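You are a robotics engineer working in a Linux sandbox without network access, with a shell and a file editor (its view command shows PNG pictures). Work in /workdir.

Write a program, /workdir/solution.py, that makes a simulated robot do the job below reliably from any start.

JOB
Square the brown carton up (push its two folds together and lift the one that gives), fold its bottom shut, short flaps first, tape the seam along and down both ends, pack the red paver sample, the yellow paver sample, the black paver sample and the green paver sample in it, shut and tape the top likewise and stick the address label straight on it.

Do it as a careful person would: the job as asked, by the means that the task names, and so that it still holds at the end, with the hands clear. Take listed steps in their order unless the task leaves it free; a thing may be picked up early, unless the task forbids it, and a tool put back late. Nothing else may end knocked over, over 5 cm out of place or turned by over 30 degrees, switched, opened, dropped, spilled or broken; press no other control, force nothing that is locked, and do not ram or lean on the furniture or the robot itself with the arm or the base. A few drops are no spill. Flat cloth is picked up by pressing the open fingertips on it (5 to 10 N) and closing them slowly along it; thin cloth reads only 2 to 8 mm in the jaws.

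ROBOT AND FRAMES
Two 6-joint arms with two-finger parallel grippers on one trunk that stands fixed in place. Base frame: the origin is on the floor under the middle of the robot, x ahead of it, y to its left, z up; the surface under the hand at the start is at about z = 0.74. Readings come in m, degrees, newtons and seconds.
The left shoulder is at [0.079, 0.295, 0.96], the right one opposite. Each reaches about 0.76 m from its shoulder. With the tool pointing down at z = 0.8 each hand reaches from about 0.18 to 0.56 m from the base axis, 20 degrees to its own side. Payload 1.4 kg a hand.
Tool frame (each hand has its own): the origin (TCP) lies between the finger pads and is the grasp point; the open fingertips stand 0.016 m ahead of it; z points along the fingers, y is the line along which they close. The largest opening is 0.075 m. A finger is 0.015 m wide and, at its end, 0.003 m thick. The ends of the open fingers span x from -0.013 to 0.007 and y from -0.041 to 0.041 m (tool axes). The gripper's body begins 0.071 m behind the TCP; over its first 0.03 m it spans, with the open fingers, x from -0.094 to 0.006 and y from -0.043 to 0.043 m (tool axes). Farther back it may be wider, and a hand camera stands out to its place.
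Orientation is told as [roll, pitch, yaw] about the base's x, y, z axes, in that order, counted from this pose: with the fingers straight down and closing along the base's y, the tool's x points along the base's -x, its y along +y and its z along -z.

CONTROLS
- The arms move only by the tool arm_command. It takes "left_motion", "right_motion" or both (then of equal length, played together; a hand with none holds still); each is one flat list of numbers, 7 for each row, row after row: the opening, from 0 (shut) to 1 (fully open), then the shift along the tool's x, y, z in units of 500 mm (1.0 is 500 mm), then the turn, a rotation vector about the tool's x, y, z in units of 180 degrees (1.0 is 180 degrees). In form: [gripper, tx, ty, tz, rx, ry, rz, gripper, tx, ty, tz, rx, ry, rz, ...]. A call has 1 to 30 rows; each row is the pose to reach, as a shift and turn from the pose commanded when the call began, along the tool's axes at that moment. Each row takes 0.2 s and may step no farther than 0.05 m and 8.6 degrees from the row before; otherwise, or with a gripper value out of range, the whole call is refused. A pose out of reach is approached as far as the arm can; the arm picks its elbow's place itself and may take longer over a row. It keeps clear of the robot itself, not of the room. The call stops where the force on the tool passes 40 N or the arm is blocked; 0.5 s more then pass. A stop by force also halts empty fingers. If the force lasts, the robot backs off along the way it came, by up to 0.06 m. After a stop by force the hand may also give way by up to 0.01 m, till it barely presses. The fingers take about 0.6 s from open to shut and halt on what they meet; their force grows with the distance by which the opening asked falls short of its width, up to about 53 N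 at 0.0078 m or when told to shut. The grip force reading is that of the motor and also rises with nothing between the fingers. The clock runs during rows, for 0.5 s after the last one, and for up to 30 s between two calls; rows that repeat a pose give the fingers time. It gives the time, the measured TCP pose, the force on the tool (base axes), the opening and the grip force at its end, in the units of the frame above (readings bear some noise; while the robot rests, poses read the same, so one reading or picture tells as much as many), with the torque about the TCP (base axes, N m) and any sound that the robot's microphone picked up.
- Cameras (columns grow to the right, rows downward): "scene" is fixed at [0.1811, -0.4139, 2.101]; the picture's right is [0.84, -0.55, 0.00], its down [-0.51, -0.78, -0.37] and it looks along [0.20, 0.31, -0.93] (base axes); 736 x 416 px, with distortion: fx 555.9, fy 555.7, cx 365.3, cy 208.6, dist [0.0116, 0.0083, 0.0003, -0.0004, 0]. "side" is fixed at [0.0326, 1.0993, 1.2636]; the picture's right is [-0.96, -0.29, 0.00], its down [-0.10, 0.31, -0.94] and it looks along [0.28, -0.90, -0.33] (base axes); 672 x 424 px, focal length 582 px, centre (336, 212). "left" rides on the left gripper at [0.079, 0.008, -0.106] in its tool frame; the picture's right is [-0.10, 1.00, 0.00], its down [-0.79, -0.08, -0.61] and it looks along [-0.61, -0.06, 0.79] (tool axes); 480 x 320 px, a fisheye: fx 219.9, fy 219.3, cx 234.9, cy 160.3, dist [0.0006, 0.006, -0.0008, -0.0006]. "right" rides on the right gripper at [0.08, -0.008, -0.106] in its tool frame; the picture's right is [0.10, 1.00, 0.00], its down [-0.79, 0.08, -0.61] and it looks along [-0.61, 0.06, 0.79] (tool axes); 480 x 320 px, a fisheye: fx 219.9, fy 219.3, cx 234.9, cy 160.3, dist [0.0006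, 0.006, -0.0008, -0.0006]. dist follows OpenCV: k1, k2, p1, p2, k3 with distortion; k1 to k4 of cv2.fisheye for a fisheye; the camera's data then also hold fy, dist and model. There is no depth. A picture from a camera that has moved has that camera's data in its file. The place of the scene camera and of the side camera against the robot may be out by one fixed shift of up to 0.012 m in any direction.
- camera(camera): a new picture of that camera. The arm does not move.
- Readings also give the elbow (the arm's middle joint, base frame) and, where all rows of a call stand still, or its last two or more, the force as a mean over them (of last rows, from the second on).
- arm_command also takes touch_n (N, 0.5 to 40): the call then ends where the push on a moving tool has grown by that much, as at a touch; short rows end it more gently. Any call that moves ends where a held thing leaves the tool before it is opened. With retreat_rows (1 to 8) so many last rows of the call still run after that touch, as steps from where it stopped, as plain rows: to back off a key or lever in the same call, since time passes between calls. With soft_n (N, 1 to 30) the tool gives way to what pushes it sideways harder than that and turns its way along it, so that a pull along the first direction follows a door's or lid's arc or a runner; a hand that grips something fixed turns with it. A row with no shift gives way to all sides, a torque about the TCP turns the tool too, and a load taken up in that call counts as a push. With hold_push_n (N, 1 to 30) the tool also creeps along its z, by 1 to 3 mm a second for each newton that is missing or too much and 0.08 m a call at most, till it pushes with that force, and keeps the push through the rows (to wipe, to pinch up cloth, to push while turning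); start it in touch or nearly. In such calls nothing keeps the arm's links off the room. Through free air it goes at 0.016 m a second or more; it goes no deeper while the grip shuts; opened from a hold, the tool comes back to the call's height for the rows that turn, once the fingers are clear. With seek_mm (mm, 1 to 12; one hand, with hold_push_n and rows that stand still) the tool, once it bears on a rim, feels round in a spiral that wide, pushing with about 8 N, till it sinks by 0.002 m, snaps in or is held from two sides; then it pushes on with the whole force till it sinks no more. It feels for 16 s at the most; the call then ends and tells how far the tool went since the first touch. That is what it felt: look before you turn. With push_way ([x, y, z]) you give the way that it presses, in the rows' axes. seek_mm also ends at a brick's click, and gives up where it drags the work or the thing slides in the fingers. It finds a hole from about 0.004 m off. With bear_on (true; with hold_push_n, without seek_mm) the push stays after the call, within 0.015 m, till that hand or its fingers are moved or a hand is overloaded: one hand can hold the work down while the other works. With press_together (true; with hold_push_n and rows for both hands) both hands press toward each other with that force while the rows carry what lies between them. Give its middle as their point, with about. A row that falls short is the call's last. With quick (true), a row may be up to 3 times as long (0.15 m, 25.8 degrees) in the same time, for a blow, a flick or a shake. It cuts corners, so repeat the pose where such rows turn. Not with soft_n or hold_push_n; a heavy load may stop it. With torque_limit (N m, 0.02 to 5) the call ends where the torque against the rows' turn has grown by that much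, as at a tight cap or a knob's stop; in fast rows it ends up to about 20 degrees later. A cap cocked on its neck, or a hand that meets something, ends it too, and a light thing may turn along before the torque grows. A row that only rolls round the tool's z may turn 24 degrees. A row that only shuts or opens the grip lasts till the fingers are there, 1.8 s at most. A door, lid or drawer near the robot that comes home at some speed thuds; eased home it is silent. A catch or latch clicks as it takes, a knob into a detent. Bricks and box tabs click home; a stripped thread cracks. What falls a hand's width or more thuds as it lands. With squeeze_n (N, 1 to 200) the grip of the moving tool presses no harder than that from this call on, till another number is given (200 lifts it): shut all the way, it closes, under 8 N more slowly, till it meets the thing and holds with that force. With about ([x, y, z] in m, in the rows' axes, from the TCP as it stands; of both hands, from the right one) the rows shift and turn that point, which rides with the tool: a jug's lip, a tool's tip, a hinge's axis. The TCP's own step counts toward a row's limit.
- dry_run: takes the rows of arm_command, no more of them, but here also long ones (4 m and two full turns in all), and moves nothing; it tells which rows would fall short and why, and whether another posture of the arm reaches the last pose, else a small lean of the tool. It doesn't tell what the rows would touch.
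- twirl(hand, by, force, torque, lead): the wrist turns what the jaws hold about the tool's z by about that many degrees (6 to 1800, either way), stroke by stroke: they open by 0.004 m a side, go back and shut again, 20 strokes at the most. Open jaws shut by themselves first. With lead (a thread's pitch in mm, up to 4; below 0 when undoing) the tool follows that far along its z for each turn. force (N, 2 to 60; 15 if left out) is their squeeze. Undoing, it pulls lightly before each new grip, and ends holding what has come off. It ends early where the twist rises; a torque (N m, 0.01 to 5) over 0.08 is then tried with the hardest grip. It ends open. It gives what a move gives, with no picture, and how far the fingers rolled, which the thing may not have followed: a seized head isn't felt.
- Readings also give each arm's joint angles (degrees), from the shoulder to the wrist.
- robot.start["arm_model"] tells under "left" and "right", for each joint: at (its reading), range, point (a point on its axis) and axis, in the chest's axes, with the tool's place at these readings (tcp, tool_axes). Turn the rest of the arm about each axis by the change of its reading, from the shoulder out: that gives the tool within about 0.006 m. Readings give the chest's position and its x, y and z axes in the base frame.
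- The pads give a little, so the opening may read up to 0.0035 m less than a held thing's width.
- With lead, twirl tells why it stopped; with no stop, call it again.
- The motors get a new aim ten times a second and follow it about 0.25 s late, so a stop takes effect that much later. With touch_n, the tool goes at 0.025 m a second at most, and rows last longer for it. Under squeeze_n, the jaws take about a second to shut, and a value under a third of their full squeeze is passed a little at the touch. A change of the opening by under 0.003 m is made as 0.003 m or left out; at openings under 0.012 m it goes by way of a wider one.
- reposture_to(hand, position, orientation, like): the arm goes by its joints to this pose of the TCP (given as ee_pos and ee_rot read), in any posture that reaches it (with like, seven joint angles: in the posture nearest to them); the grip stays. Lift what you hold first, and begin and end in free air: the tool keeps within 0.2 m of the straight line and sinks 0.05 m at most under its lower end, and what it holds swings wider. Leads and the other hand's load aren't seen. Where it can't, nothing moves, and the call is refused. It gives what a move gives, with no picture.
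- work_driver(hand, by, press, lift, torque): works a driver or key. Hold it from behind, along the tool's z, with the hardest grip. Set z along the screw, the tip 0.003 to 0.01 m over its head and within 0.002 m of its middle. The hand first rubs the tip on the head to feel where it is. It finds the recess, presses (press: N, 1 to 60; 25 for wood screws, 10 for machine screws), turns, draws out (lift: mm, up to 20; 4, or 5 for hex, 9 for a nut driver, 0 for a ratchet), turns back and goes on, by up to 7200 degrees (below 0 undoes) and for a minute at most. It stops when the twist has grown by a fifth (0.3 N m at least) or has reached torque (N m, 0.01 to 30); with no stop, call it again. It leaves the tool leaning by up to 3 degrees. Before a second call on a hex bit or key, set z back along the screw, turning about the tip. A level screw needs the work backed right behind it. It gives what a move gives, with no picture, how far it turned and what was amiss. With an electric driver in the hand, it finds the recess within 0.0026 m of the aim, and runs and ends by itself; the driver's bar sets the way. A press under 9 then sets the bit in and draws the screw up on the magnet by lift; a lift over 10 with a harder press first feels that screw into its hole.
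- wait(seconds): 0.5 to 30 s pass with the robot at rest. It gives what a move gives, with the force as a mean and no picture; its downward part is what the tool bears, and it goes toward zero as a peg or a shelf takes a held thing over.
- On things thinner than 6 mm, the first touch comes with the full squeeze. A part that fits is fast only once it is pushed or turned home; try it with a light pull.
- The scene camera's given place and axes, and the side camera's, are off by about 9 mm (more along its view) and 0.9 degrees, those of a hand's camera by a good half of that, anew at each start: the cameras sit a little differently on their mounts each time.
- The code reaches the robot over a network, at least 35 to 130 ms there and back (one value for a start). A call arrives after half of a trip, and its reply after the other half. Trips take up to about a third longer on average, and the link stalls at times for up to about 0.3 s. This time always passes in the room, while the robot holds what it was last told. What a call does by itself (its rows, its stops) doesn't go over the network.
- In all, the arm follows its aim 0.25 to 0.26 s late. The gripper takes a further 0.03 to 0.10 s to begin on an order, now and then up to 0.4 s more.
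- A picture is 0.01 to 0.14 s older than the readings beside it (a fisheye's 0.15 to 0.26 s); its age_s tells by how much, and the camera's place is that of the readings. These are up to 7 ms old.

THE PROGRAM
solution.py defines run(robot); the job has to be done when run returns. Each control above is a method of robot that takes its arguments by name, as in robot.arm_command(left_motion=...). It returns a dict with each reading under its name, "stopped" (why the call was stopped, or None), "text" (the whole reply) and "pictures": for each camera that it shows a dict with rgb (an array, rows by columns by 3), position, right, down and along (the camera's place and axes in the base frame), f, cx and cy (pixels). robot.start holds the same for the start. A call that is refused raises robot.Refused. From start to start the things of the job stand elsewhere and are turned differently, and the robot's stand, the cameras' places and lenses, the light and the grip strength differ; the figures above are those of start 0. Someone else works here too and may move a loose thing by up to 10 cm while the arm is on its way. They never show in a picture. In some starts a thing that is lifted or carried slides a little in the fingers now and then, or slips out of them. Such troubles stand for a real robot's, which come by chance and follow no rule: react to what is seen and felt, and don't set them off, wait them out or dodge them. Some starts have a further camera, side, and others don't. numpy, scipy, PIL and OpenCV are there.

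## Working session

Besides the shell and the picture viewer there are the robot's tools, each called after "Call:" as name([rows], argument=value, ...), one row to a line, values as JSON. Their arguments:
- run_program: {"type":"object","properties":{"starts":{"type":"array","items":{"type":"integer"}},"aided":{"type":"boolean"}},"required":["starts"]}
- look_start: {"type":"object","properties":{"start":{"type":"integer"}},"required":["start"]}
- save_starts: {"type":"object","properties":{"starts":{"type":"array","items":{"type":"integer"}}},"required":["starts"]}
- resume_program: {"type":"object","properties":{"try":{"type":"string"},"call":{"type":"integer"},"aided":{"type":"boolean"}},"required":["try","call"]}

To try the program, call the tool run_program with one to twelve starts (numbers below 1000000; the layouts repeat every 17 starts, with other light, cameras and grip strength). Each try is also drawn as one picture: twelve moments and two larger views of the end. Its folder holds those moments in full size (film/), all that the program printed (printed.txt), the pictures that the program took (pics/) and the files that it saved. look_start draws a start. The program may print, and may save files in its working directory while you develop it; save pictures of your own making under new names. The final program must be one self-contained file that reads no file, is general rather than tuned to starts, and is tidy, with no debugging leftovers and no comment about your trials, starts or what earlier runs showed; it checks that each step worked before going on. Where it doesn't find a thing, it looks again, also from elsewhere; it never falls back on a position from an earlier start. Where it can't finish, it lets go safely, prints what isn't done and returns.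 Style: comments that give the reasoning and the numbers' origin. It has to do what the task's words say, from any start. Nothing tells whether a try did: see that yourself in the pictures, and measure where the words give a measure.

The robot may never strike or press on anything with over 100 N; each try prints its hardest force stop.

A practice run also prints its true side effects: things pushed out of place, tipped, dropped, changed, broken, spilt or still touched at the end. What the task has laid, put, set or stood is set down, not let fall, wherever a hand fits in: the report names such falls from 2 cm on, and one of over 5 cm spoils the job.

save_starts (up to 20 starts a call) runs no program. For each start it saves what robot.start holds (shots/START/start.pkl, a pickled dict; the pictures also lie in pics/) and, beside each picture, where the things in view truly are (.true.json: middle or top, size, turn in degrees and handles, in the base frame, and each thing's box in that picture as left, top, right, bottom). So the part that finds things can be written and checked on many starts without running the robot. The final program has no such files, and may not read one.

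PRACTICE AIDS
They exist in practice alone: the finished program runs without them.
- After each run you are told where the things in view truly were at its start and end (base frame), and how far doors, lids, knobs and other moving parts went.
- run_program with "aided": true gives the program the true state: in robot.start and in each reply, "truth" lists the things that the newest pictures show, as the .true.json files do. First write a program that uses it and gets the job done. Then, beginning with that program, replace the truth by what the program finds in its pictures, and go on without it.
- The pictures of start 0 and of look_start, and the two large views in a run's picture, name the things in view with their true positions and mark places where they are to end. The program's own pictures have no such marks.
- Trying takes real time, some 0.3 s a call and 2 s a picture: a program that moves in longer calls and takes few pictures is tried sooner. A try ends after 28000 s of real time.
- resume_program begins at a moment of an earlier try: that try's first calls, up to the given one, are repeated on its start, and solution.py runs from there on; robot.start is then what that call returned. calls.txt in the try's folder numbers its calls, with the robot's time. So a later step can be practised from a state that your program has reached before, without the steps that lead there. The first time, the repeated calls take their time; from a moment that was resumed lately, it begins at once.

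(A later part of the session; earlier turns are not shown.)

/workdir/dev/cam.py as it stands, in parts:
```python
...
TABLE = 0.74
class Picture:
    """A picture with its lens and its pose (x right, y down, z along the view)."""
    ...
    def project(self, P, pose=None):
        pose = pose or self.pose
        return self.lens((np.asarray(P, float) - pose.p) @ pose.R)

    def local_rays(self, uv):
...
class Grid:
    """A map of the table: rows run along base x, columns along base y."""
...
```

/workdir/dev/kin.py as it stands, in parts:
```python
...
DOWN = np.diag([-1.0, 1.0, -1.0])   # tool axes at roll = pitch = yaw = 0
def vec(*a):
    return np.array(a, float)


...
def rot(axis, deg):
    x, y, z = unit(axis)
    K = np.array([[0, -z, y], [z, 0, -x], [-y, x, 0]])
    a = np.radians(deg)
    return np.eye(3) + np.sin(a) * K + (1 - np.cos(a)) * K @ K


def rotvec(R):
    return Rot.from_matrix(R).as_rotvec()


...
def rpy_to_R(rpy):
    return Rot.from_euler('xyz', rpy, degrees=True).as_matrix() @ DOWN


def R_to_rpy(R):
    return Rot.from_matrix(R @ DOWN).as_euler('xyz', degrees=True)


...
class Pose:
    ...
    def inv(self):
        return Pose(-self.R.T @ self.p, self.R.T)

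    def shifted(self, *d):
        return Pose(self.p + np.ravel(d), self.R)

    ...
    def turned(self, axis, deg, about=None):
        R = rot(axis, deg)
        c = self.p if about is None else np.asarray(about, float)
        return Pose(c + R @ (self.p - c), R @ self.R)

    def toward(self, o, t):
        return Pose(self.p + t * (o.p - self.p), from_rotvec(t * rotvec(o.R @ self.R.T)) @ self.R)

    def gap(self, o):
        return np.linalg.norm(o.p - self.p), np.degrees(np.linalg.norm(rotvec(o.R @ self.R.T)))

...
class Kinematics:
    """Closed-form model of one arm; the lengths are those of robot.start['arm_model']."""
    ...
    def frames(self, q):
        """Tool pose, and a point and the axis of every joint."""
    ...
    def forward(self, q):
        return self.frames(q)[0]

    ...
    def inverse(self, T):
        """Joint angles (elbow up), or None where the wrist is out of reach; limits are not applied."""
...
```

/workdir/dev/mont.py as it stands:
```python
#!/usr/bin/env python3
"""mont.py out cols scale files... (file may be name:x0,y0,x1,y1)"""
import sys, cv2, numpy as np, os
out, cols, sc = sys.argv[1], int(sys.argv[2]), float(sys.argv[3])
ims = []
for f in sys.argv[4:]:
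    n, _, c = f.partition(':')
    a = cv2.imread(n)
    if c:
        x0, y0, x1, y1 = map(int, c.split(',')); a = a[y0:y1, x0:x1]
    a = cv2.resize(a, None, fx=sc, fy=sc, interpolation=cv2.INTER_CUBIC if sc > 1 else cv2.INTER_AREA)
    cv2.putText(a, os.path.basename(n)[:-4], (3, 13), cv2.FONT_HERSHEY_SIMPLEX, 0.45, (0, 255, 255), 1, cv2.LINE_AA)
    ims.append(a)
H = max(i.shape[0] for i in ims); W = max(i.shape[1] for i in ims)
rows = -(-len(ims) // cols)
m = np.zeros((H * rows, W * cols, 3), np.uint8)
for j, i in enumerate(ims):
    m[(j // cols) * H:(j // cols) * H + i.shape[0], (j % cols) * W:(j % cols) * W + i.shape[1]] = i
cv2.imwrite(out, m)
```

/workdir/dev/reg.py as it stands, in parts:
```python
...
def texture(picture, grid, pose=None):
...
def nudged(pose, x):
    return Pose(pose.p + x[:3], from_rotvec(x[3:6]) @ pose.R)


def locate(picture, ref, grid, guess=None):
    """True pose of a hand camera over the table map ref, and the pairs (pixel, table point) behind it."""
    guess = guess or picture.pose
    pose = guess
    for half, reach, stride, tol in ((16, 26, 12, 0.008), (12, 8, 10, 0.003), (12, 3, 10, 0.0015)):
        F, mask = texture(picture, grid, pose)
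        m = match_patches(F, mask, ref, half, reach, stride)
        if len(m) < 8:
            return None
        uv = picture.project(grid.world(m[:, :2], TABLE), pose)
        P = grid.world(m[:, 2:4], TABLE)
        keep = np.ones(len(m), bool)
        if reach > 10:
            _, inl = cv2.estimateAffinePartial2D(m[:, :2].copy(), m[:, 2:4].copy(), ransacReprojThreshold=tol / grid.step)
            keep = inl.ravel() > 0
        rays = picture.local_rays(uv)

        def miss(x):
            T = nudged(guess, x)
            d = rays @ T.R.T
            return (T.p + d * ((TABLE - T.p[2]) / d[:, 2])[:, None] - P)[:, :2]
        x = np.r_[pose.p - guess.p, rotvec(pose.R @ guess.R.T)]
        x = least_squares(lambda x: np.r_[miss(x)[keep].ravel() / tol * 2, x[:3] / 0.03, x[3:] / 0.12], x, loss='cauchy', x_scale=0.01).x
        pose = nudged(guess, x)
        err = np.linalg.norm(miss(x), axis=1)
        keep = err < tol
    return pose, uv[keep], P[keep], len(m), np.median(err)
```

```bash
cd /workdir
cd dev && cat > core.py <<'EOF'
from reg import *

PARK = vec(-75, 5, 90, 70, 90, 0)
SURVEY = {'left': [[-45, 12, 124, 49, 53, 52], [1, 39, 83, 58, 50, 63], [9, -11, 144, 18, 77, 111], [38, 5, 118, 35, 115, 50], [27, 22, 91, 52, 109, 26], [19, 42, 51, 81, 119, 41], [26, 12, 130, -9, 110, -83], [13, 34, 70, 73, 65, -105], [4, 44, 67, 78, 55, -88]],
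          'right': [[-47, 17, 116, 41, 49, 42], [0, 7, 128, 36, 51, 86], [36, 19, 78, 82, 117, 49], [24, 25, 73, 62, 104, 33], [12, 33, 63, 71, 59, -37], [41, 0, 136, 21, 124, -109], [20, 0, 141, -2, 95, -107], [0, 35, 70, 71, 60, -112], [-20, 34, 81, 80, 75, -102]]}
FLEX = vec(0, 0.05, 0.05, 0.27, 0.1, 0.1)
PLAY = vec(0.16, 0.07, 0.07, 0.07, 0.07, 0.07)
DRAG = vec(0.3, 0.7, 0.8, 1.1, 1.0, 1.1)
STIFF = vec(80, 80, 80, 10, 10, 10)
MARKS = np.array([[3.5, -40.1, 15.1], [3.5, 40.1, 15.1], [3.3, -62.3, -70.8], [4.0, 63.4, -63.2]]) / 1000


class Failed(Exception):
    pass


def weight_torque(kin, q, masses):
    T, P, A = kin.frames(q)
    tau = np.zeros(6)
    for j, m, c in masses(T, P):
        d = c - P[:j + 1]
        tau[:j + 1] += 9.81 * m * (A[:j + 1, 1] * d[:, 0] - A[:j + 1, 0] * d[:, 1])
    return tau


def link_masses(T, P):
    return ((1, 1.2, (P[1] + P[2]) / 2), (2, 0.9, (P[2] + P[3]) / 2), (3, 0.45, (P[3] + P[4]) / 2),
            (4, 0.4, P[4]), (5, 0.7, T @ vec(-0.044, 0, -0.09)))


def steps(a, b, v=0.2, w=35):
    d, ang = a.gap(b)
    n = int(max(d / (v * 0.2), ang / (w * 0.2))) + 1
    return [a.toward(b, (i + 1) / n) for i in range(n)]


def through(start, poses, v=0.2, w=35):
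    out = []
    for T in poses:
        out += steps(out[-1] if out else start, T, v, w)
    return out


class Arm:
    def __init__(self, side, reading):
        self.side, self.kin = side, Kinematics(side)
        self.offset, self.base, self.mount = np.zeros(6), Pose(), None
        self.opening = 1.0
        self.load = (0.0, vec(0, 0, 0))
        self.bias, self.lead = np.zeros(6), np.zeros(6)
        self.read(reading)
        self.cmd = self.motor
        self.goal = self.at

    def read(self, r):
        s = self.side
        if s + '_ee_pos' in r:
            self.motor = Pose(r[s + '_ee_pos'], rpy_to_R(r[s + '_ee_rot']))
            q = self.kin.inverse(self.motor)
            rough = np.array(r[s + '_joint angles'])[[0, 1, 3, 4, 5, 6]]
            self.q = rough if q is None or np.abs(q - rough).max() > 0.3 else (q + rough) / 2
            self.force, self.torque = np.array(r[s + '_ft_force']), np.array(r[s + '_ft_torque'])
            self.width, self.squeeze = r[s + '_grip_width'], r[s + '_grasp_force']

    def load_torque(self, q):
        return weight_torque(self.kin, q, lambda T, P: [(5, self.load[0], T @ self.load[1])])

    def bend(self, q):
        return self.offset + FLEX * (weight_torque(self.kin, q, link_masses) + self.load_torque(q))

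    def pose_of(self, q):
        return self.base @ self.kin.forward(q + self.bend(q))

    @property
    def at(self):
        return self.pose_of(self.q)

    def joints_for(self, T):
        q = self.kin.inverse(self.base.inv() @ T)
        return None if q is None else q - self.bend(q)

    def margin(self, T):
        q = self.kin.inverse(self.base.inv() @ T)
        if q is None:
            return -99.0
        q = q - self.offset
        return min((q - self.kin.LOW).min(), (self.kin.HIGH - q).min(), q[2] - 22)

    def line(self, *poses, v=0.2, w=35):
        return through(self.goal, poses, v, w)

    def swing(self, T, v=0.2, w=35, start=None):
        q0, q1 = self.joints_for(start or self.goal), self.joints_for(T)
        if q1 is None:
            raise Failed('the %s hand cannot reach %s' % (self.side, T))
        P = [self.pose_of(q0 + (q1 - q0) * t) for t in np.linspace(0, 1, 9)]
        d, ang = np.max([a.gap(b) for a, b in zip(P, P[1:])], 0) * 8
        n = int(max(d / (v * 0.2), ang / (w * 0.2))) + 1
        return [self.pose_of(q0 + (q1 - q0) * (i + 1) / n) for i in range(n)]

    def motor_rows(self, path, rest):
        """Poses to command so that the hand truly follows the path."""
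        last = self.joints_for(self.goal)
        rows = []
        for T in path + [path[-1]] * rest:
            q = self.joints_for(T)
            if q is None:
                raise Failed('the %s hand cannot reach %s' % (self.side, T))
            if last is not None:
                self.lead = np.clip(self.lead + 3 * (q - last), -DRAG, DRAG)
            if rest and len(rows) == len(path) + rest - 1:
                self.lead = np.zeros(6)
            last = q
            q = q + self.lead + self.bias - np.degrees(self.load_torque(q) / STIFF)
            q = np.clip(q, np.maximum(self.kin.LOW + 0.3, [-999, -999, 17, -999, -999, -999]), self.kin.HIGH - 0.3)
            rows.append(self.kin.forward(q))
        return rows


class Rig:
    def __init__(self, robot):
        self.robot = robot
        self.left, self.right = Arm('left', robot.start), Arm('right', robot.start)
        self.arms = (self.left, self.right)
        self.scene_pose = None

    def call(self, name, **kw):
        r = getattr(self.robot, name)(**kw)
        for a in self.arms:
            a.read(r)
        return r

    def move(self, paths, rest=2, **kw):
        n = max(len(p) for p in paths.values())
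        rows = {a: a.motor_rows(list(p) + [p[-1]] * (n - len(p)), rest) for a, p in paths.items()}
        # split any row that steps farther than the controller allows
        fine = {a: [] for a in rows}
        for i in range(n + rest):
            before = {a: fine[a][-1] if fine[a] else a.cmd for a in rows}
            d, ang = np.max([before[a].gap(rows[a][i]) for a in rows], 0)
            k = int(max(d / 0.048, ang / 8.3)) + 1
            for a in rows:
                fine[a] += [before[a].toward(rows[a][i], (j + 1) / k) for j in range(k)]
        total = len(next(iter(fine.values())))
        size = -(-total // -(-total // 30))
        for i in range(0, total, size):
            motion = {}
            for a, p in fine.items():
                D = [a.cmd.inv() @ T for T in p[i:i + size]]
                motion[a.side + '_motion'] = [float(x) for T in D for x in (a.opening, *(T.p / 0.5), *(rotvec(T.R) / np.pi))]
            r = self.call('arm_command', **motion, **kw)
            if r['stopped']:
                for a in fine:
                    a.cmd, a.goal, a.lead = a.motor, a.at, np.zeros(6)
                return r['stopped']
            for a, p in fine.items():
                a.cmd = p[i:i + size][-1]
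        for a, p in paths.items():
            a.goal = p[-1]

    def go(self, arm, *poses, v=0.2, w=35, **kw):
        return self.move({arm: arm.line(*poses, v=v, w=w)}, **kw)

    def jump(self, arm, T, **kw):
        return self.move({arm: arm.swing(T)}, **kw)

    def grip(self, arm, opening, rows=3, **kw):
        arm.opening = opening
        return self.move({arm: [arm.goal] * rows}, rest=0, **kw)

    def trim(self, *arms, tol=0.0015, tries=2):
        """Take out what friction and load left between the goal and the hand (free air only)."""
        for _ in range(tries):
            off = [a for a in arms if a.at.gap(a.goal)[0] > tol or a.at.gap(a.goal)[1] > 1.0]
            if not off:
                return
            for a in off:
                e = a.joints_for(a.goal) - a.q
                a.lead = np.clip(4 * e, -DRAG, DRAG) + e * 0.3
                a.bias += 0.7 * e * (np.abs(e) > DRAG * 0.5)
            self.move({a: [a.goal] for a in off})

    def resync(self, arm):
        T = arm.kin.forward(arm.joints_for(arm.goal) - np.degrees(arm.load_torque(arm.q) / STIFF))
        self.call('reposture_to', hand=arm.side, position=[float(x) for x in T.p], orientation=[float(x) for x in R_to_rpy(T.R)])
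        arm.cmd, arm.bias, arm.lead = T, np.zeros(6), np.zeros(6)

    def look(self, camera):
        p = Picture(self.call('camera', camera=camera)['pictures'][camera])
        for a in self.arms:
            if a.side == camera:
                p.q, p.lag = a.q, np.tanh((a.q - a.kin.inverse(a.cmd)) / 0.3)
                if a.mount is None:
                    a.mount = a.motor.inv() @ p.pose
                p.pose = a.pose_of(a.q + PLAY * p.lag) @ a.mount
        if camera == 'scene' and self.scene_pose:
            p.pose = self.scene_pose
        return p

    def park(self, *arms):
        self.move({a: a.swing(a.pose_of(PARK)) for a in arms or self.arms})


def finger_marks(pictures):
    """Pixels of the two fingertips and the fingers' two outer corners; the hand stays put in its own pictures."""
    g = np.percentile(np.array([p.rgb.max(-1) for p in pictures], np.float32), 85, axis=0)
    g = cv2.resize(g.astype(np.float32), None, fx=4, fy=4, interpolation=cv2.INTER_CUBIC)
    dark, light = np.median(g[1080:1200, 760:1160]), np.median(g[200:400, 500:1400])
    n, lab = cv2.connectedComponents((g < 0.55 * dark + 0.45 * light).astype(np.uint8))
    hand = lab == np.bincount(lab[1080:1200, 760:1160].ravel(), minlength=n)[1:].argmax() + 1
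    v, u = np.nonzero(hand[:1100])
    marks = []
    for side, dv, du in ((-1, 1, 0), (1, 1, 0), (-1, 0, 1), (1, 0, 1)):
        half = (u - 940) * side > 0
        s = (-dv * v + du * side * u)[half]
        top = s > s.max() - 4
        marks.append((u[half][top].mean(), v[half][top].mean()))
    return (np.array(marks) + 0.5) / 4 - 0.5


def level_hit(T, rays, z=TABLE):
    d = rays @ T.R.T
    return (T.p + d * ((z - T.p[2]) / d[:, 2])[:, None])[:, :2]


def calibrate(rig, scene, shots):
    """Fit the scene camera's pose and each arm's joint zeros, base and camera mount to the pictures."""
    grid = Grid()
    ref = texture(scene, grid)[0]
    given = scene.pose
    mounts = {a: a.mount for a in rig.arms}
    marks = {a: shots[a][0].local_rays(finger_marks(shots[a])) for a in rig.arms}
    spread = np.r_[[0.009] * 3, [0.012] * 3, np.tile(np.r_[0.008, 0.015, 0.015, [0.04] * 3, [0.006] * 3, [0.008] * 3, 0.012, 0.012, 0.006, 0.004, 0.006], 2)]

    def apply(z):
        x = z * spread
        for a, y in zip(rig.arms, (x[6:23], x[23:])):
            a.offset, a.mount = np.degrees(y[:6]), nudged(mounts[a], y[6:12])
            a.base = Pose().turned(X, np.degrees(y[15]), a.kin.base).turned(Y, np.degrees(y[16]) - 0.5, a.kin.base).shifted(y[12:15])
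        return nudged(given, x[:6])

    def camera_pose(a, p):
        return a.pose_of(p.q + PLAY * p.lag) @ a.mount

    def misses(z):
        S = apply(z)
        return [level_hit(camera_pose(a, p), rays) - level_hit(S, seen) for a, p, rays, seen in pairs]

    def residual(z):
        out = [m.ravel() / 0.006 for m in misses(z)]
        for a in rig.arms:
            d = a.mount.inv() @ (MARKS if a is rig.right else MARKS[[1, 0, 3, 2]] * [1, -1, 1])
            out.append((d / np.linalg.norm(d, axis=1)[:, None] - marks[a]).ravel() / 0.002)
        return np.concatenate(out + [z])

    z = np.zeros(len(spread))
    for final in (False, True):
        scene.pose = apply(z)
        ref = texture(scene, grid)[0]
        pairs = []
        for a in rig.arms:
            for p in shots[a]:
                found = locate(p, ref, grid, camera_pose(a, p), final)
                if found and len(found[1]) >= 20:
                    pick = np.random.default_rng(0).permutation(len(found[1]))[:60]
                    pairs.append((a, p, p.local_rays(found[1][pick]), scene.local_rays(scene.project(found[2][pick]))))
        for _ in range(3):
            z = least_squares(residual, z, max_nfev=4, loss='soft_l1', f_scale=2.0).x
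            rms = np.array([np.sqrt((m ** 2).mean()) for m in misses(z)])
            if rms.max() < 0.003:
                break
            pairs.pop(rms.argmax())
    rig.scene_pose = scene.pose = apply(z)
    for a in rig.arms:
        a.goal = a.pose_of(a.kin.inverse(a.cmd))
        for p in shots[a]:
            p.pose = camera_pose(a, p)
    return [sum(p[0] is a for p in pairs) for a in rig.arms], rms


def survey(rig):
    rig.park()
    for a in rig.arms:
        rig.resync(a)
    scene = rig.look('scene')
    shots = {a: [] for a in rig.arms}
    for i in range(9):
        rig.move({a: a.swing(a.pose_of(vec(*SURVEY[a.side][i]))) for a in rig.arms})
        for a in rig.arms:
            shots[a].append(rig.look(a.side))
    rig.park()
    return scene, shots, calibrate(rig, scene, shots)
EOF
python3 - <<'EOF'
s=open('reg.py').read()
s=s.replace("def locate(picture, ref, grid, guess=None):","def locate(picture, ref, grid, guess=None, near=False):")
s=s.replace("for half, reach, stride, tol in ((16, 26, 12, 0.008), (12, 8, 10, 0.003), (12, 3, 10, 0.0015)):","for half, reach, stride, tol in ((12, 6, 12, 0.003), (12, 3, 10, 0.0018)) if near else ((16, 28, 14, 0.008), (12, 8, 12, 0.003)):")
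open('reg.py','w').write(s)
EOF
cat > dbg.py <<'EOF'
"""Development helpers: logging, picture saving, checkpoints."""
import pickle, time, os, traceback
import cv2, numpy as np
np.set_printoptions(precision=3, suppress=True, linewidth=200)
S = dict(n=0, t=0.0, truth=None, t0=time.time(), npic=0, tag='')
def say(*a):
    with open('log.txt', 'a') as f: print(f"[{S['n']}|{S['t']:.0f}]", *a, file=f)
class Spy:
    def __init__(self, robot):
        self._r = robot; self.start = robot.start; self.Refused = robot.Refused; S['truth'] = robot.start.get('truth')
    def __getattr__(self, name):
        def f(**kw):
            r = getattr(self._r, name)(**kw); S['n'] += 1
            S['t'] = r.get('time_s', S['t']); S['truth'] = r.get('truth', S['truth']); S['last'] = r
            odd = [f'{k}: {v}' for k, v in r.items() if k not in ('text', 'truth', 'pictures', 'time_s', 'taken') and v and not any(w in k for w in ('_ee_', '_ft_', '_grip_w', '_grasp_f', 'joint', 'elbow', 'chest'))]
            if odd: say('ODD', name, odd)
            with open('trace.txt', 'a') as g: print(S['n'], name, {k: v for k, v in kw.items() if 'motion' not in k}, r['text'].replace('\n', '; '), file=g)
            for c, p in r.get('pictures', {}).items():
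                n = f"p{S['n']:03d}_{S['tag']}_{c}"
                cv2.imwrite(n + '.png', p['rgb'][..., ::-1])
                pickle.dump(({k: v for k, v in p.items() if k != 'rgb'}, S['truth']), open(n + '.pk', 'wb'))
            return r
        return f
def snap(rig, tag, *cams):
    S['tag'] = tag
    out = [rig.look(c) for c in cams or ('scene', 'side')]
    S['tag'] = ''
    return out
def thing(name):
    t = [t for t in S['truth'] or [] if t['name'] == name]
    return t[0] if t else None
def angles():
    return ' '.join(f"{''.join(w[0] for w in t['name'].split()[2:])if 'back b' not in t['name'] else 'Kbf'}={t['now']:.0f}".replace('btf', 'Ktf') for t in sorted(S['truth'] or [], key=lambda t: t['name'][-8:]) if 'now' in t)
def carton():
    t = thing('brown carton'); i = thing('brown carton inside')
    return f"carton {t and (t['centre'], t['yaw'], t['tilt'])} in {i and (i.get('top', i.get('centre')), i['yaw'])} | {angles()}"
def state(a):
    return f"{a.side[0]} at{a.at} err{((a.at.p - a.goal.p) * 1000).round(1)} {a.at.gap(a.goal)[1]:.1f}d F{a.force.round(0)} w{a.width * 1000:.1f}"
def checkpoint(name, obj):
    rig = obj if hasattr(obj, 'robot') else obj.rig
    r, rig.robot = rig.robot, None
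    pickle.dump((S['n'], obj), open(f'ck_{name}.pkl', 'wb')); rig.robot = r
    say('checkpoint', name, 'call', S['n'], 'real', round(time.time() - S['t0']))
def restore(run, name, robot):
    S['n'], obj = pickle.load(open(f'/workdir/runs/{run}/ck_{name}.pkl', 'rb'))
    rig = obj if hasattr(obj, 'robot') else obj.rig
    rig.robot = robot
    return obj
def guarded(f):
    def run(robot):
        try: f(Spy(robot))
        except Exception: say(traceback.format_exc()); print(traceback.format_exc()[-600:])
        say('end real', round(time.time() - S['t0']))
    return run
EOF
cd ..; cat > solution.py <<'EOF'
import sys
sys.path.insert(0, '/workdir/dev')
from core import *
from dbg import *
@guarded
def run(robot):
    rig = Rig(robot); L, R = rig.arms
    scene, shots, q = survey(rig); say(q)
    for a in rig.arms: say(a.offset, a.base, a.mount.p)
    checkpoint('cal', rig)
    t = thing('brown carton inside'); 
    snap(rig, 'c', 'scene'); t = thing('brown carton inside'); say(carton())
    # touch the table
    for a, pts in ((R, [(0.33, -0.33, 0), (0.58, -0.33, -25)]), (L, [(0.33, 0.25, 0), (0.60, 0.05, -35)])):
        a.opening = 0
        for x, y, pitch in pts:
            Rm = rot(Z, np.degrees(np.arctan2(y - a.kin.base[1], x - 0.06))) @ rot(Y, pitch) @ DOWN
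            T = Pose(vec(x, y, 0.74) - Rm @ vec(0.005 if pitch else 0, 0, 0.016), Rm)
            rig.jump(a, T.shifted(0, 0, 0.15)); say(state(a))
            rig.go(a, T.shifted(0, 0, 0.012)); say(state(a)); rig.trim(a); say('trim', state(a))
            for dz in (0.004, 0, -0.004, -0.008, -0.016):
                rig.go(a, T.shifted(0, 0, dz), v=0.03); say(dz, 'tipz', ((a.at @ np.array([[0.007, 0, 0.016], [-0.013, 0, 0.016]]))[:, 2] - 0.74) * 1000, state(a), a.q - a.kin.inverse(a.cmd))
            rig.go(a, T.shifted(0, 0, 0.15)); a.bias[:] = 0
        rig.park(a)
EOF
```

```text
(no output)
```

Call:
run_program(starts=[9], aided=true)

```text
start 9: the program ran to its end; ended at 142 s after 75 calls; force stops 0; side effects: none; picture: runs/006_start9/film.png
truly, at the start (base frame, m): brown carton middle [0.41, -0.025, 0.742], turned -90.0 degrees; paver sample middle [0.312, 0.151, 0.757], turned -53.0 degrees; brown carton inside top [0.368, -0.025, 0.818], turned -90.0 degrees; paver sample middle [0.493, 0.338, 0.757], turned -121.0 degrees; paver sample middle [0.422, 0.204, 0.757], turned -15.0 degrees; paver sample middle [0.299, 0.344, 0.757], turned 126.0 degrees; address label middle [0.53, 0.22, 0.815], turned -90.0 degrees; brown carton left bottom flap middle [0.328, 0.01, 0.748], turned to 0.0 degrees (shut 90.0, open 0.0); brown carton front bottom flap middle [0.324, -0.025, 0.742], turned to 0.0 degrees (shut 90.0, open 0.0); brown carton back bottom flap middle [0.324, -0.175, 0.751], turned to 0.0 degrees (shut 90.0, open 0.0); brown carton left wall middle [0.41, 0.01, 0.748], turned to 2.0 degrees (shut 90.0, open 0.0); brown carton back wall middle [0.41, -0.175, 0.751], turned to 178.0 degrees (shut 90.0, open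 0.0); brown carton left top flap middle [0.492, 0.01, 0.748], turned to 0.0 degrees (shut 90.0, open 0.0); brown carton front top flap middle [0.496, -0.025, 0.742], turned to 0.0 degrees (shut 90.0, open 0.0); label feeder middle [0.556, 0.22, 0.777], turned -90.0 degrees; brown carton back top flap middle [0.496, -0.175, 0.751], turned to 0.0 degrees (shut 90.0, open 0.0)
truly, at the end (base frame, m): brown carton middle [0.41, -0.025, 0.742], turned -90.0 degrees; paver sample middle [0.312, 0.151, 0.757], turned -53.0 degrees; brown carton inside top [0.368, -0.025, 0.818], turned -90.0 degrees; paver sample middle [0.493, 0.338, 0.757], turned -121.0 degrees; paver sample middle [0.422, 0.204, 0.757], turned -15.0 degrees; paver sample middle [0.299, 0.344, 0.757], turned 126.0 degrees; address label middle [0.53, 0.22, 0.815], turned -90.0 degrees; red tape gun middle [0.434, -0.426, 0.769], turned 10.0 degrees
truly, parts that move: brown carton left bottom flap turns from 90 (shut) to 0 (open) degrees: 0 at the start, 0 to 0 on the way, 0 at the end; brown carton front bottom flap turns from 90 (shut) to 0 (open) degrees: 0 at the start, 0 to 0 on the way, 0 at the end; brown carton back bottom flap turns from 90 (shut) to 0 (open) degrees: 0 at the start, 0 to 0 on the way, 0 at the end; brown carton left wall turns from 90 (shut) to 0 (open) degrees: 2 at the start, 2 to 2 on the way, 2 at the end; brown carton back wall turns from 90 (shut) to 0 (open) degrees: 178 at the start, 178 to 178 on the way, 178 at the end; brown carton left top flap turns from 90 (shut) to 0 (open) degrees: 0 at the start, 0 to 0 on the way, 0 at the end; brown carton front top flap turns from 90 (shut) to 0 (open) degrees: 0 at the start, 0 to 0 on the way, 0 at the end; brown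 carton back top flap turns from 90 (shut) to 0 (open) degrees: 0 at the start, 0 to 0 on the way, 0 at the end
```

```bash
cd /workdir; cat runs/006_start9/log.txt
```

```text
[32|47] ([9, 9], array([0.001, 0.001, 0.001, 0.001, 0.001, 0.001, 0.001, 0.001, 0.002, 0.001, 0.001, 0.001, 0.001, 0.001, 0.001, 0.001, 0.001, 0.001]))
[32|47] [ 0.23   0.072 -0.004 -2.036  0.175 -1.101] (0.0145 0.0017 -0.0038 | 180.0 1.0 180.0) [ 0.081  0.006 -0.123]
[32|47] [ 0.262 -0.408  0.124 -0.622  0.073  0.45 ] (0.0149 -0.0043 -0.0045 | -179.9 0.6 180.0) [ 0.077 -0.008 -0.117]
[32|47] checkpoint cal call 32 real 77
[33|47] carton ([0.41, -0.025, 0.742], -90.0, 0) in ([0.368, -0.025, 0.818], -90.0) | 
[34|70] r at(0.3303 -0.3284 0.9055 | 0.4 -0.2 -6.1) err[ 0.3  1.6 -0.5] 0.5d F[ 0.  1. -0.] w0.0
[35|72] r at(0.3247 -0.3280 0.7676 | 0.4 0.9 -6.1) err[-5.3  2.  -0.4] 1.0d F[-2.  0.  0.] w0.0
[37|74] trim r at(0.3269 -0.3289 0.7684 | 0.1 0.6 -6.2) err[-3.1  1.1  0.4] 0.7d F[ 0.  0. -0.] w0.0
[38|76] 0.004 tipz [4.729 4.788] r at(0.3296 -0.3295 0.7607 | 0.1 -0.2 -6.2) err[-0.4  0.5  0.7] 0.2d F[-2.  0.  0.] w0.0 [ 0.047 -0.332  0.356 -0.112 -0.096 -0.055]
[39|77] 0 tipz [1.415 1.733] r at(0.3329 -0.3297 0.7575 | 0.1 -0.9 -6.2) err[2.9 0.3 1.5] 0.9d F[0. 0. 1.] w0.0 [ 0.083 -0.53   0.247 -0.556 -0.097 -0.069]
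[40|78] -0.004 tipz [-2.315 -2.048] r at(0.3329 -0.3297 0.7538 | 0.1 -0.8 -6.2) err[2.9 0.3 1.8] 0.8d F[1. 0. 1.] w0.0 [ 0.074 -0.475  0.098 -0.313 -0.097 -0.077]
[41|80] -0.008 tipz [-2.459 -2.158] r at(0.3332 -0.3297 0.7536 | 0.1 -0.9 -6.2) err[3.2 0.3 5.6] 0.9d F[-0. -0.  5.] w0.0 [ 0.076 -1.201  0.002  0.407 -0.097 -0.076]
[42|81] -0.016 tipz [-2.963 -2.765] r at(0.3333 -0.3299 0.7531 | -0.0 -0.6 -6.2) err[ 3.3  0.1 13.1] 0.6d F[-3.  1. 12.] w0.0 [ 0.104 -2.338 -0.54   2.382  0.003 -0.048]
[44|86] r at(0.5783 -0.3309 0.9111 | 0.1 -25.8 -3.5) err[ 0.5 -1.   4.4] 0.8d F[-4. -0. -0.] w0.0
[45|87] r at(0.5737 -0.3305 0.7679 | 0.1 -24.3 -3.5) err[-4.  -0.6 -0.7] 0.7d F[-1.  0. -0.] w0.0
[47|90] trim r at(0.5770 -0.3306 0.7704 | 0.1 -24.9 -3.5) err[-0.8 -0.8  1.8] 0.2d F[-1. -1.  1.] w0.0
[48|91] 0.004 tipz [11.181 20.037] r at(0.5827 -0.3310 0.7686 | 0.1 -26.3 -3.5) err[ 4.9 -1.2  8. ] 1.3d F[-5.  1.  2.] w0.0 [-0.128 -0.796  0.218 -0.344 -0.068  0.066]
[49|92] 0 tipz [ 3.561 12.136] r at(0.5797 -0.3307 0.7610 | 0.1 -25.4 -3.5) err[ 1.9 -0.8  4.4] 0.4d F[ 1. -1.  2.] w0.0 [-0.112 -0.389  0.097  0.269 -0.082  0.035]
[50|94] -0.004 tipz [ 4.846 13.764] r at(0.5841 -0.3311 0.7623 | 0.1 -26.5 -3.5) err[ 6.3 -1.2  9.7] 1.5d F[-0. -1.  1.] w0.0 [-0.127 -0.859 -0.034 -0.231 -0.089  0.022]
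[51|95] -0.008 tipz [0.32  9.191] r at(0.5838 -0.3311 0.7578 | 0.1 -26.3 -3.5) err[ 6.  -1.2  9.2] 1.3d F[ 0. -1.  2.] w0.0 [-0.128 -0.78  -0.099 -0.095 -0.09   0.021]
[52|96] -0.016 tipz [-2.767  6.259] r at(0.5859 -0.3312 0.7547 | 0.1 -26.8 -3.5) err[ 8.1 -1.4 14.1] 1.8d F[-1.  0.  5.] w0.0 [-0.135 -1.301 -0.208  0.034 -0.093  0.015]
[55|106] l at(0.3296 0.2460 0.9052 | -0.8 -0.2 -10.2) err[-0.5 -4.  -0.8] 0.9d F[-2.  0. -1.] w0.0
[56|108] l at(0.3253 0.2475 0.7676 | -0.6 0.6 -10.4) err[-4.7 -2.5 -0.4] 0.9d F[-2.  0. -0.] w0.0
[58|111] trim l at(0.3234 0.2516 0.7667 | -0.0 1.1 -10.0) err[-6.6  1.6 -1.3] 1.2d F[-4.  0. -0.] w0.0
[59|112] 0.004 tipz [4.66  4.721] l at(0.3287 0.2504 0.7607 | 0.0 -0.2 -10.0) err[-1.3  0.4  0.7] 0.5d F[-2.  0.  1.] w0.0 [ 0.083 -0.454  0.309 -0.244 -0.052  0.363]
[60|113] 0 tipz [0.041 0.154] l at(0.3296 0.2500 0.7561 | 0.0 -0.3 -10.1) err[-0.4 -0.   0.1] 0.5d F[-2.  0.  0.] w0.0 [ 0.158 -0.321  0.244 -0.464 -0.048  0.337]
[61|115] -0.004 tipz [-2.592 -2.392] l at(0.3312 0.2498 0.7535 | 0.0 -0.6 -10.1) err[ 1.2 -0.2  1.5] 0.7d F[-1.  0.  2.] w0.0 [ 0.135 -0.507  0.038 -0.323 -0.045  0.315]
[62|116] -0.008 tipz [-2.639 -2.422] l at(0.3313 0.2498 0.7534 | 0.0 -0.6 -10.1) err[ 1.3 -0.2  5.4] 0.7d F[-1. -0.  5.] w0.0 [ 0.12  -1.213 -0.064  0.434 -0.043  0.299]
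[63|118] -0.016 tipz [-3.05  -2.833] l at(0.3314 0.2498 0.7530 | 0.0 -0.6 -10.1) err[ 1.4 -0.2 13. ] 0.7d F[-3.  0. 12.] w0.0 [ 0.113 -2.548 -0.272  1.975 -0.043  0.292]
[65|123] l at(0.5956 0.0503 0.9114 | -0.6 -35.7 -24.3) err[ 0.2 -1.8  5.4] 0.9d F[-6.  2. -1.] w0.0
[66|125] l at(0.5906 0.0528 0.7661 | -0.6 -33.9 -24.3) err[-4.7  0.7 -1.9] 1.2d F[-6.  2.  1.] w0.0
[68|127] trim l at(0.5971 0.0521 0.7694 | -0.2 -35.4 -24.3) err[ 1.7 -0.1  1.4] 0.7d F[-3.  1. -0.] w0.0
[69|129] 0.004 tipz [10.497 22.25 ] l at(0.5978 0.0509 0.7676 | -0.2 -36.0 -24.3) err[ 2.4 -1.3  7.6] 1.1d F[-9.  4.  2.] w0.0 [-0.001 -0.915  0.42  -0.225  0.085  0.427]
[70|130] 0 tipz [ 5.091 16.815] l at(0.5980 0.0517 0.7622 | -0.2 -35.9 -24.3) err[ 2.6 -0.4  6.2] 1.0d F[-0.  0.  0.] w0.0 [-0.073 -0.733  0.356 -0.241  0.121  0.41 ]
[71|131] -0.004 tipz [ 1.911 13.649] l at(0.5981 0.0516 0.7590 | -0.2 -35.9 -24.3) err[ 2.7 -0.6  7. ] 1.0d F[-1.  0.  2.] w0.0 [-0.066 -0.835  0.383 -0.217  0.098  0.373]
[72|132] -0.008 tipz [-2.354  9.342] l at(0.5976 0.0511 0.7547 | -0.2 -35.8 -24.4) err[ 2.2 -1.   6.7] 0.9d F[-1. -1.  2.] w0.0 [-0.004 -0.776  0.259 -0.003  0.102  0.385]
[73|134] -0.016 tipz [-2.763  8.933] l at(0.5977 0.0511 0.7543 | -0.2 -35.8 -24.4) err[ 2.4 -1.1 14.3] 0.9d F[-5.  2.  5.] w0.0 [-0.016 -1.614  0.084  1.009  0.095  0.376]
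[75|142] end real 146
```

```bash
cd /workdir; python3 - <<'EOF'
s=open('dev/core.py').read()
s=s.replace("""                a.lead = np.clip(4 * e, -DRAG, DRAG) + e * 0.3
                a.bias += 0.7 * e * (np.abs(e) > DRAG * 0.5)
""","""                a.lead = np.clip(4 * e, -DRAG, DRAG)
                a.bias += e - np.clip(e, -DRAG, DRAG)
""")
s=s.replace("self.move({a: [a.goal] for a in off})","self.move({a: [a.goal] * 2 for a in off})")
s=s.replace("DRAG = vec(0.3, 0.7, 0.8, 1.1, 1.0, 1.1)","DRAG = vec(0.35, 0.7, 0.8, 1.4, 1.2, 1.3)")
open('dev/core.py','w').write(s)
EOF
cat > solution.py <<'EOF'
import sys
sys.path.insert(0, '/workdir/dev')
from core import *
from dbg import *
TIP = vec(-0.003, 0, 0.014)
def tip_at(p, R): return Pose(np.asarray(p) - R @ TIP, R)
@guarded
def run(robot):
    rig = restore('006_start9', 'cal', robot); L, R = rig.arms
    x, yl = 0.41, 0.085; yh = yl - 0.22; yr = yh - 0.15
    RL, RR = rot(X, -35) @ DOWN, rot(X, 22) @ DOWN
    L.opening = R.opening = 0
    l0, r0 = tip_at((x, yl + 0.015, 0.742), RL), tip_at((x, yr - 0.015, 0.742), RR)
    rig.move({L: L.swing(l0.shifted(0, 0, 0.14)), R: R.swing(r0.shifted(0, 0, 0.14))})
    rig.move({L: L.line(l0, v=0.1), R: R.line(r0, v=0.1)}); rig.trim(L, R); say(state(L), state(R))
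    rig.move({L: L.line(l0.shifted(0, -0.016, 0), v=0.03), R: R.line(r0.shifted(0, 0.016, 0), v=0.03)}); say(state(L), state(R))
    snap(rig, 'touch', 'side', 'right'); say(carton())
    def rp(th):
        t = np.radians(th); drop = 0.03 * np.clip((th - 15) / 45, 0, 1)
        return tip_at((x, yh - 0.143 * np.cos(t), 0.742 + 0.146 * np.sin(t) - drop), RR)
    prev = 0
    for th in (0.1, 10, 30, 60, 90, 112):
        rig.move({L: [l0.shifted(0, -0.022, 0)], R: R.line(*[rp(t) for t in np.linspace(prev, th, 5)], v=0.06)}); prev = th
        snap(rig, f'th{th}', 'side', 'right'); say(th, state(L), state(R), carton())
    rig.move({R: R.line(R.goal.shifted(0, -0.12, 0.0), v=0.05)})
    snap(rig, 'free', 'side', 'right'); say(carton())
    rig.call('wait', seconds=10); snap(rig, 'free', 'right'); say(carton())
    checkpoint('sq', rig)
EOF
```

```text
(no output)
```

Call:
resume_program(try="006_start9", call=32, aided=true)

```text
start 9: the program ran to its end; ended at 90 s after 30 calls; force stops 0; side effects: sample carton right is still touched; sample carton left is still touched; picture: runs/007_start9/film.png
truly, at the start (base frame, m): brown carton middle [0.41, -0.025, 0.742], turned -90.0 degrees; paver sample middle [0.312, 0.151, 0.757], turned -53.0 degrees; brown carton inside top [0.368, -0.025, 0.818], turned -90.0 degrees; paver sample middle [0.493, 0.338, 0.757], turned -121.0 degrees; paver sample middle [0.422, 0.204, 0.757], turned -15.0 degrees; paver sample middle [0.299, 0.344, 0.757], turned 126.0 degrees; address label middle [0.53, 0.22, 0.815], turned -90.0 degrees; brown carton left bottom flap middle [0.328, 0.01, 0.748], turned to 0.0 degrees (shut 90.0, open 0.0); brown carton front bottom flap middle [0.324,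 -0.025, 0.742], turned to 0.0 degrees (shut 90.0, open 0.0); brown carton back bottom flap middle [0.324, -0.175, 0.751], turned to 0.0 degrees (shut 90.0, open 0.0); brown carton left wall middle [0.41, 0.01, 0.748], turned to 2.0 degrees (shut 90.0, open 0.0); brown carton back wall middle [0.41, -0.175, 0.751], turned to 178.0 degrees (shut 90.0, open 0.0); brown carton left top flap middle [0.492, 0.01, 0.748], turned to 0.0 degrees (shut 90.0, open 0.0); brown carton front top flap middle [0.496, -0.025, 0.742], turned to 0.0 degrees (shut 90.0, open 0.0); label feeder middle [0.556, 0.22, 0.777], turned -90.0 degrees; brown carton back top flap middle [0.496, -0.175, 0.751], turned to 0.0 degrees (shut 90.0, open 0.0)
truly, at the end (base frame, m): brown carton middle [0.41, -0.015, 0.742], turned -90.0 degrees; paver sample middle [0.312, 0.151, 0.757], turned -53.0 degrees; brown carton inside top [0.368, -0.015, 0.818], turned -90.0 degrees; paver sample middle [0.493, 0.338, 0.757], turned -121.0 degrees; paver sample middle [0.422, 0.204, 0.757], turned -15.0 degrees; paver sample middle [0.299, 0.344, 0.757], turned 126.0 degrees; address label middle [0.53, 0.22, 0.815], turned -90.0 degrees; brown carton right wall middle [0.409, -0.165, 0.807], turned to 59.3 degrees (shut 90.0, open 0.0); brown carton left wall middle [0.41, 0.058, 0.809], turned to 59.3 degrees (shut 90.0, open 0.0); brown carton right bottom flap middle [0.327, -0.165, 0.807], turned to -0.0 degrees (shut 90.0, open 0.0); brown carton left bottom flap middle [0.327, 0.058, 0.809], turned to -0.0 degrees (shut 90.0, open 0.0); brown carton left top flap middle [0.492, 0.057, 0.809], turned to 1.3 degrees (shut 90.0, open 0.0); brown carton right top flap middle [0.492, -0.165, 0.807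], turned to -0.0 degrees (shut 90.0, open 0.0); brown carton back wall middle [0.41, -0.092, 0.875], turned to 120.7 degrees (shut 90.0, open 0.0); brown carton back bottom flap middle [0.323, -0.091, 0.875], turned to 0.0 degrees (shut 90.0, open 0.0); brown carton front bottom flap middle [0.323, -0.015, 0.742], turned to 0.2 degrees (shut 90.0, open 0.0)
truly, parts that move: brown carton left bottom flap turns from 90 (shut) to 0 (open) degrees: 0 at the start, 0 to 0 on the way, -0 at the end; brown carton front bottom flap turns from 90 (shut) to 0 (open) degrees: 0 at the start, 0 to 0.2 on the way, 0.2 at the end; brown carton back bottom flap turns from 90 (shut) to 0 (open) degrees: 0 at the start, 0 to 0 on the way, 0 at the end; brown carton left wall turns from 90 (shut) to 0 (open) degrees: 2 at the start, 2 to 103.2 on the way, 59.3 at the end; brown carton back wall turns from 90 (shut) to 0 (open) degrees: 178 at the start, 76.8 to 178 on the way, 120.7 at the end; brown carton left top flap turns from 90 (shut) to 0 (open) degrees: 0 at the start, 0 to 4 on the way, 1.3 at the end; brown carton front top flap turns from 90 (shut) to 0 (open) degrees: 0 at the start, 0 to 0.3 on the way, 0.3 at the end; brown carton back top flap turns from 90 (shut) to 0 (open) degrees: 0 at the start, 0 to 0 on the way, 0 at the end
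```

```bash
cd /workdir; d=$(ls -d runs/007*); cat $d/log.txt; dev/mont.py v/a.png 3 1.2 $(for f in $d/p*side.png; do echo $f:120,100,520,360; done)
```

```text
[36|58] l at(0.4073 0.1046 0.7629 | -35.3 -0.2 -0.4) err[ 0.3 -3.4  9.5] 0.6d F[-7. -0. 11.] w0.0 r at(0.4105 -0.3055 0.7562 | 22.1 -1.1 0.4) err[ 3.5 -0.2  1.2] 1.2d F[-2. -0.  0.] w0.0
[37|59] l at(0.4101 0.0948 0.7520 | -35.0 0.5 1.0) err[ 3.1  2.7 -1.5] 1.1d F[3. 2. 4.] w0.0 r at(0.4073 -0.2940 0.7537 | 21.6 0.0 -0.9) err[ 0.3 -4.7 -1.3] 1.0d F[-2. -1.  0.] w0.0
[39|59] carton ([0.41, -0.027, 0.742], -90.0, 0) in ([0.368, -0.027, 0.818], -90.0) | bw=178 lw=2 rw=2 rbf=-0 lbf=0 Kbf=0 fbf=0 ltf=0
[42|62] 0.1 l at(0.4101 0.0939 0.7523 | -34.8 0.9 1.7) err[ 3.1  7.8 -1.2] 1.9d F[1. 4. 4.] w0.0 r at(0.4081 -0.2913 0.7537 | 20.7 -0.2 -0.6) err[ 1.1 -8.  -1.5] 1.5d F[-0. -3.  1.] w0.0 carton ([0.41, -0.025, 0.742], -90.0, 0) in ([0.368, -0.025, 0.819], -90.0) | bw=178 lw=2 rw=2 rbf=-0 lbf=0 Kbf=0 fbf=0 ltf=0
[45|64] 10 l at(0.4102 0.0938 0.7526 | -34.8 0.8 1.6) err[ 3.2  7.8 -0.9] 1.8d F[2. 3. 4.] w0.0 r at(0.4057 -0.2903 0.7742 | 20.3 0.7 -0.4) err[-1.3 -9.3 -6.1] 1.8d F[ 2. -3. -2.] w0.0 carton ([0.409, -0.025, 0.748], -90.0, 3) in ([0.367, -0.021, 0.824], -90.0) | bw=178 lw=2 rw=2 rbf=-0 lbf=0 Kbf=0 fbf=0 ltf=0
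[48|66] 30 l at(0.4102 0.0940 0.7526 | -34.8 0.7 1.4) err[ 3.2  7.9 -0.9] 1.6d F[1. 3. 6.] w0.0 r at(0.4056 -0.2845 0.8114 | 18.2 0.4 -0.4) err[ -1.4 -20.4  -6.6] 3.9d F[ 0. -5. -2.] w0.0 carton ([0.409, -0.024, 0.759], -90.0, 9) in ([0.367, -0.012, 0.835], -90.0) | bw=178 lw=2 rw=2 rbf=-0 lbf=0 Kbf=0 fbf=0 ltf=0 ftf=0
[51|70] 60 l at(0.4102 0.0943 0.7524 | -34.9 0.4 1.0) err[ 3.2  8.2 -1.1] 1.1d F[2. 5. 6.] w0.0 r at(0.4072 -0.2725 0.8444 | 9.5 -0.3 -0.6) err[  0.2 -60.7  -7. ] 12.5d F[  0. -15.   2.] w0.0 carton ([0.41, -0.021, 0.768], -90.0, 14) in ([0.368, -0.003, 0.843], -90.0) | bw=178 lw=2 rw=2 rbf=-0 lbf=0 Kbf=0 fbf=0 ltf=0 ftf=0
[54|73] 90 l at(0.4109 0.1015 0.7524 | -33.7 0.3 1.1) err[ 3.9 15.5 -1.1] 1.7d F[1. 8. 7.] w0.0 r at(0.4126 -0.2528 0.8655 | -1.6 -1.7 -0.7) err[   5.6 -112.6   -5.5] 23.6d F[  1. -25.   7.] w0.0 carton ([0.412, -0.011, 0.775], -89.0, 17) in ([0.369, 0.011, 0.848], -89.0) | bw=178 lw=2 rw=2 rbf=-0 lbf=0 Kbf=0 fbf=0 ltf=0 ftf=0
[57|76] 112 l at(0.4112 0.1052 0.7528 | -33.0 0.8 2.0) err[ 4.2 19.2 -0.7] 2.9d F[1. 9. 6.] w0.0 r at(0.4135 -0.1141 0.8640 | 15.3 -2.1 -0.6) err[  6.5 -27.4   3.7] 7.0d F[-1. -5.  5.] w0.0 carton ([0.414, -0.019, 0.744], -88.0, 1) in ([0.372, -0.022, 0.821], -88.0) | bw=77 lw=103 rw=103 rbf=-0 lbf=-0 fbf=0 Kbf=0 rtf=-0 ltf=4
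[60|79] carton ([0.409, -0.014, 0.742], -90.0, 0) in ([0.367, -0.014, 0.818], -90.0) | bw=121 lw=59 rw=59 rbf=-0 lbf=-0 Kbf=0 fbf=0 ltf=1 ftf=0
[61|90] ODD wait ['left_mean force: [0.72, 6.93, 6.38]', 'right_mean force: [-0.36, -0.13, -0.91]']
[62|90] carton ([0.41, -0.015, 0.742], -90.0, 0) in ([0.368, -0.015, 0.818], -90.0) | bw=121 lw=59 rw=59 rbf=-0 lbf=-0 Kbf=0 fbf=0 ltf=1 ftf=0
[62|90] checkpoint sq call 62 real 93
[62|90] end real 93
```

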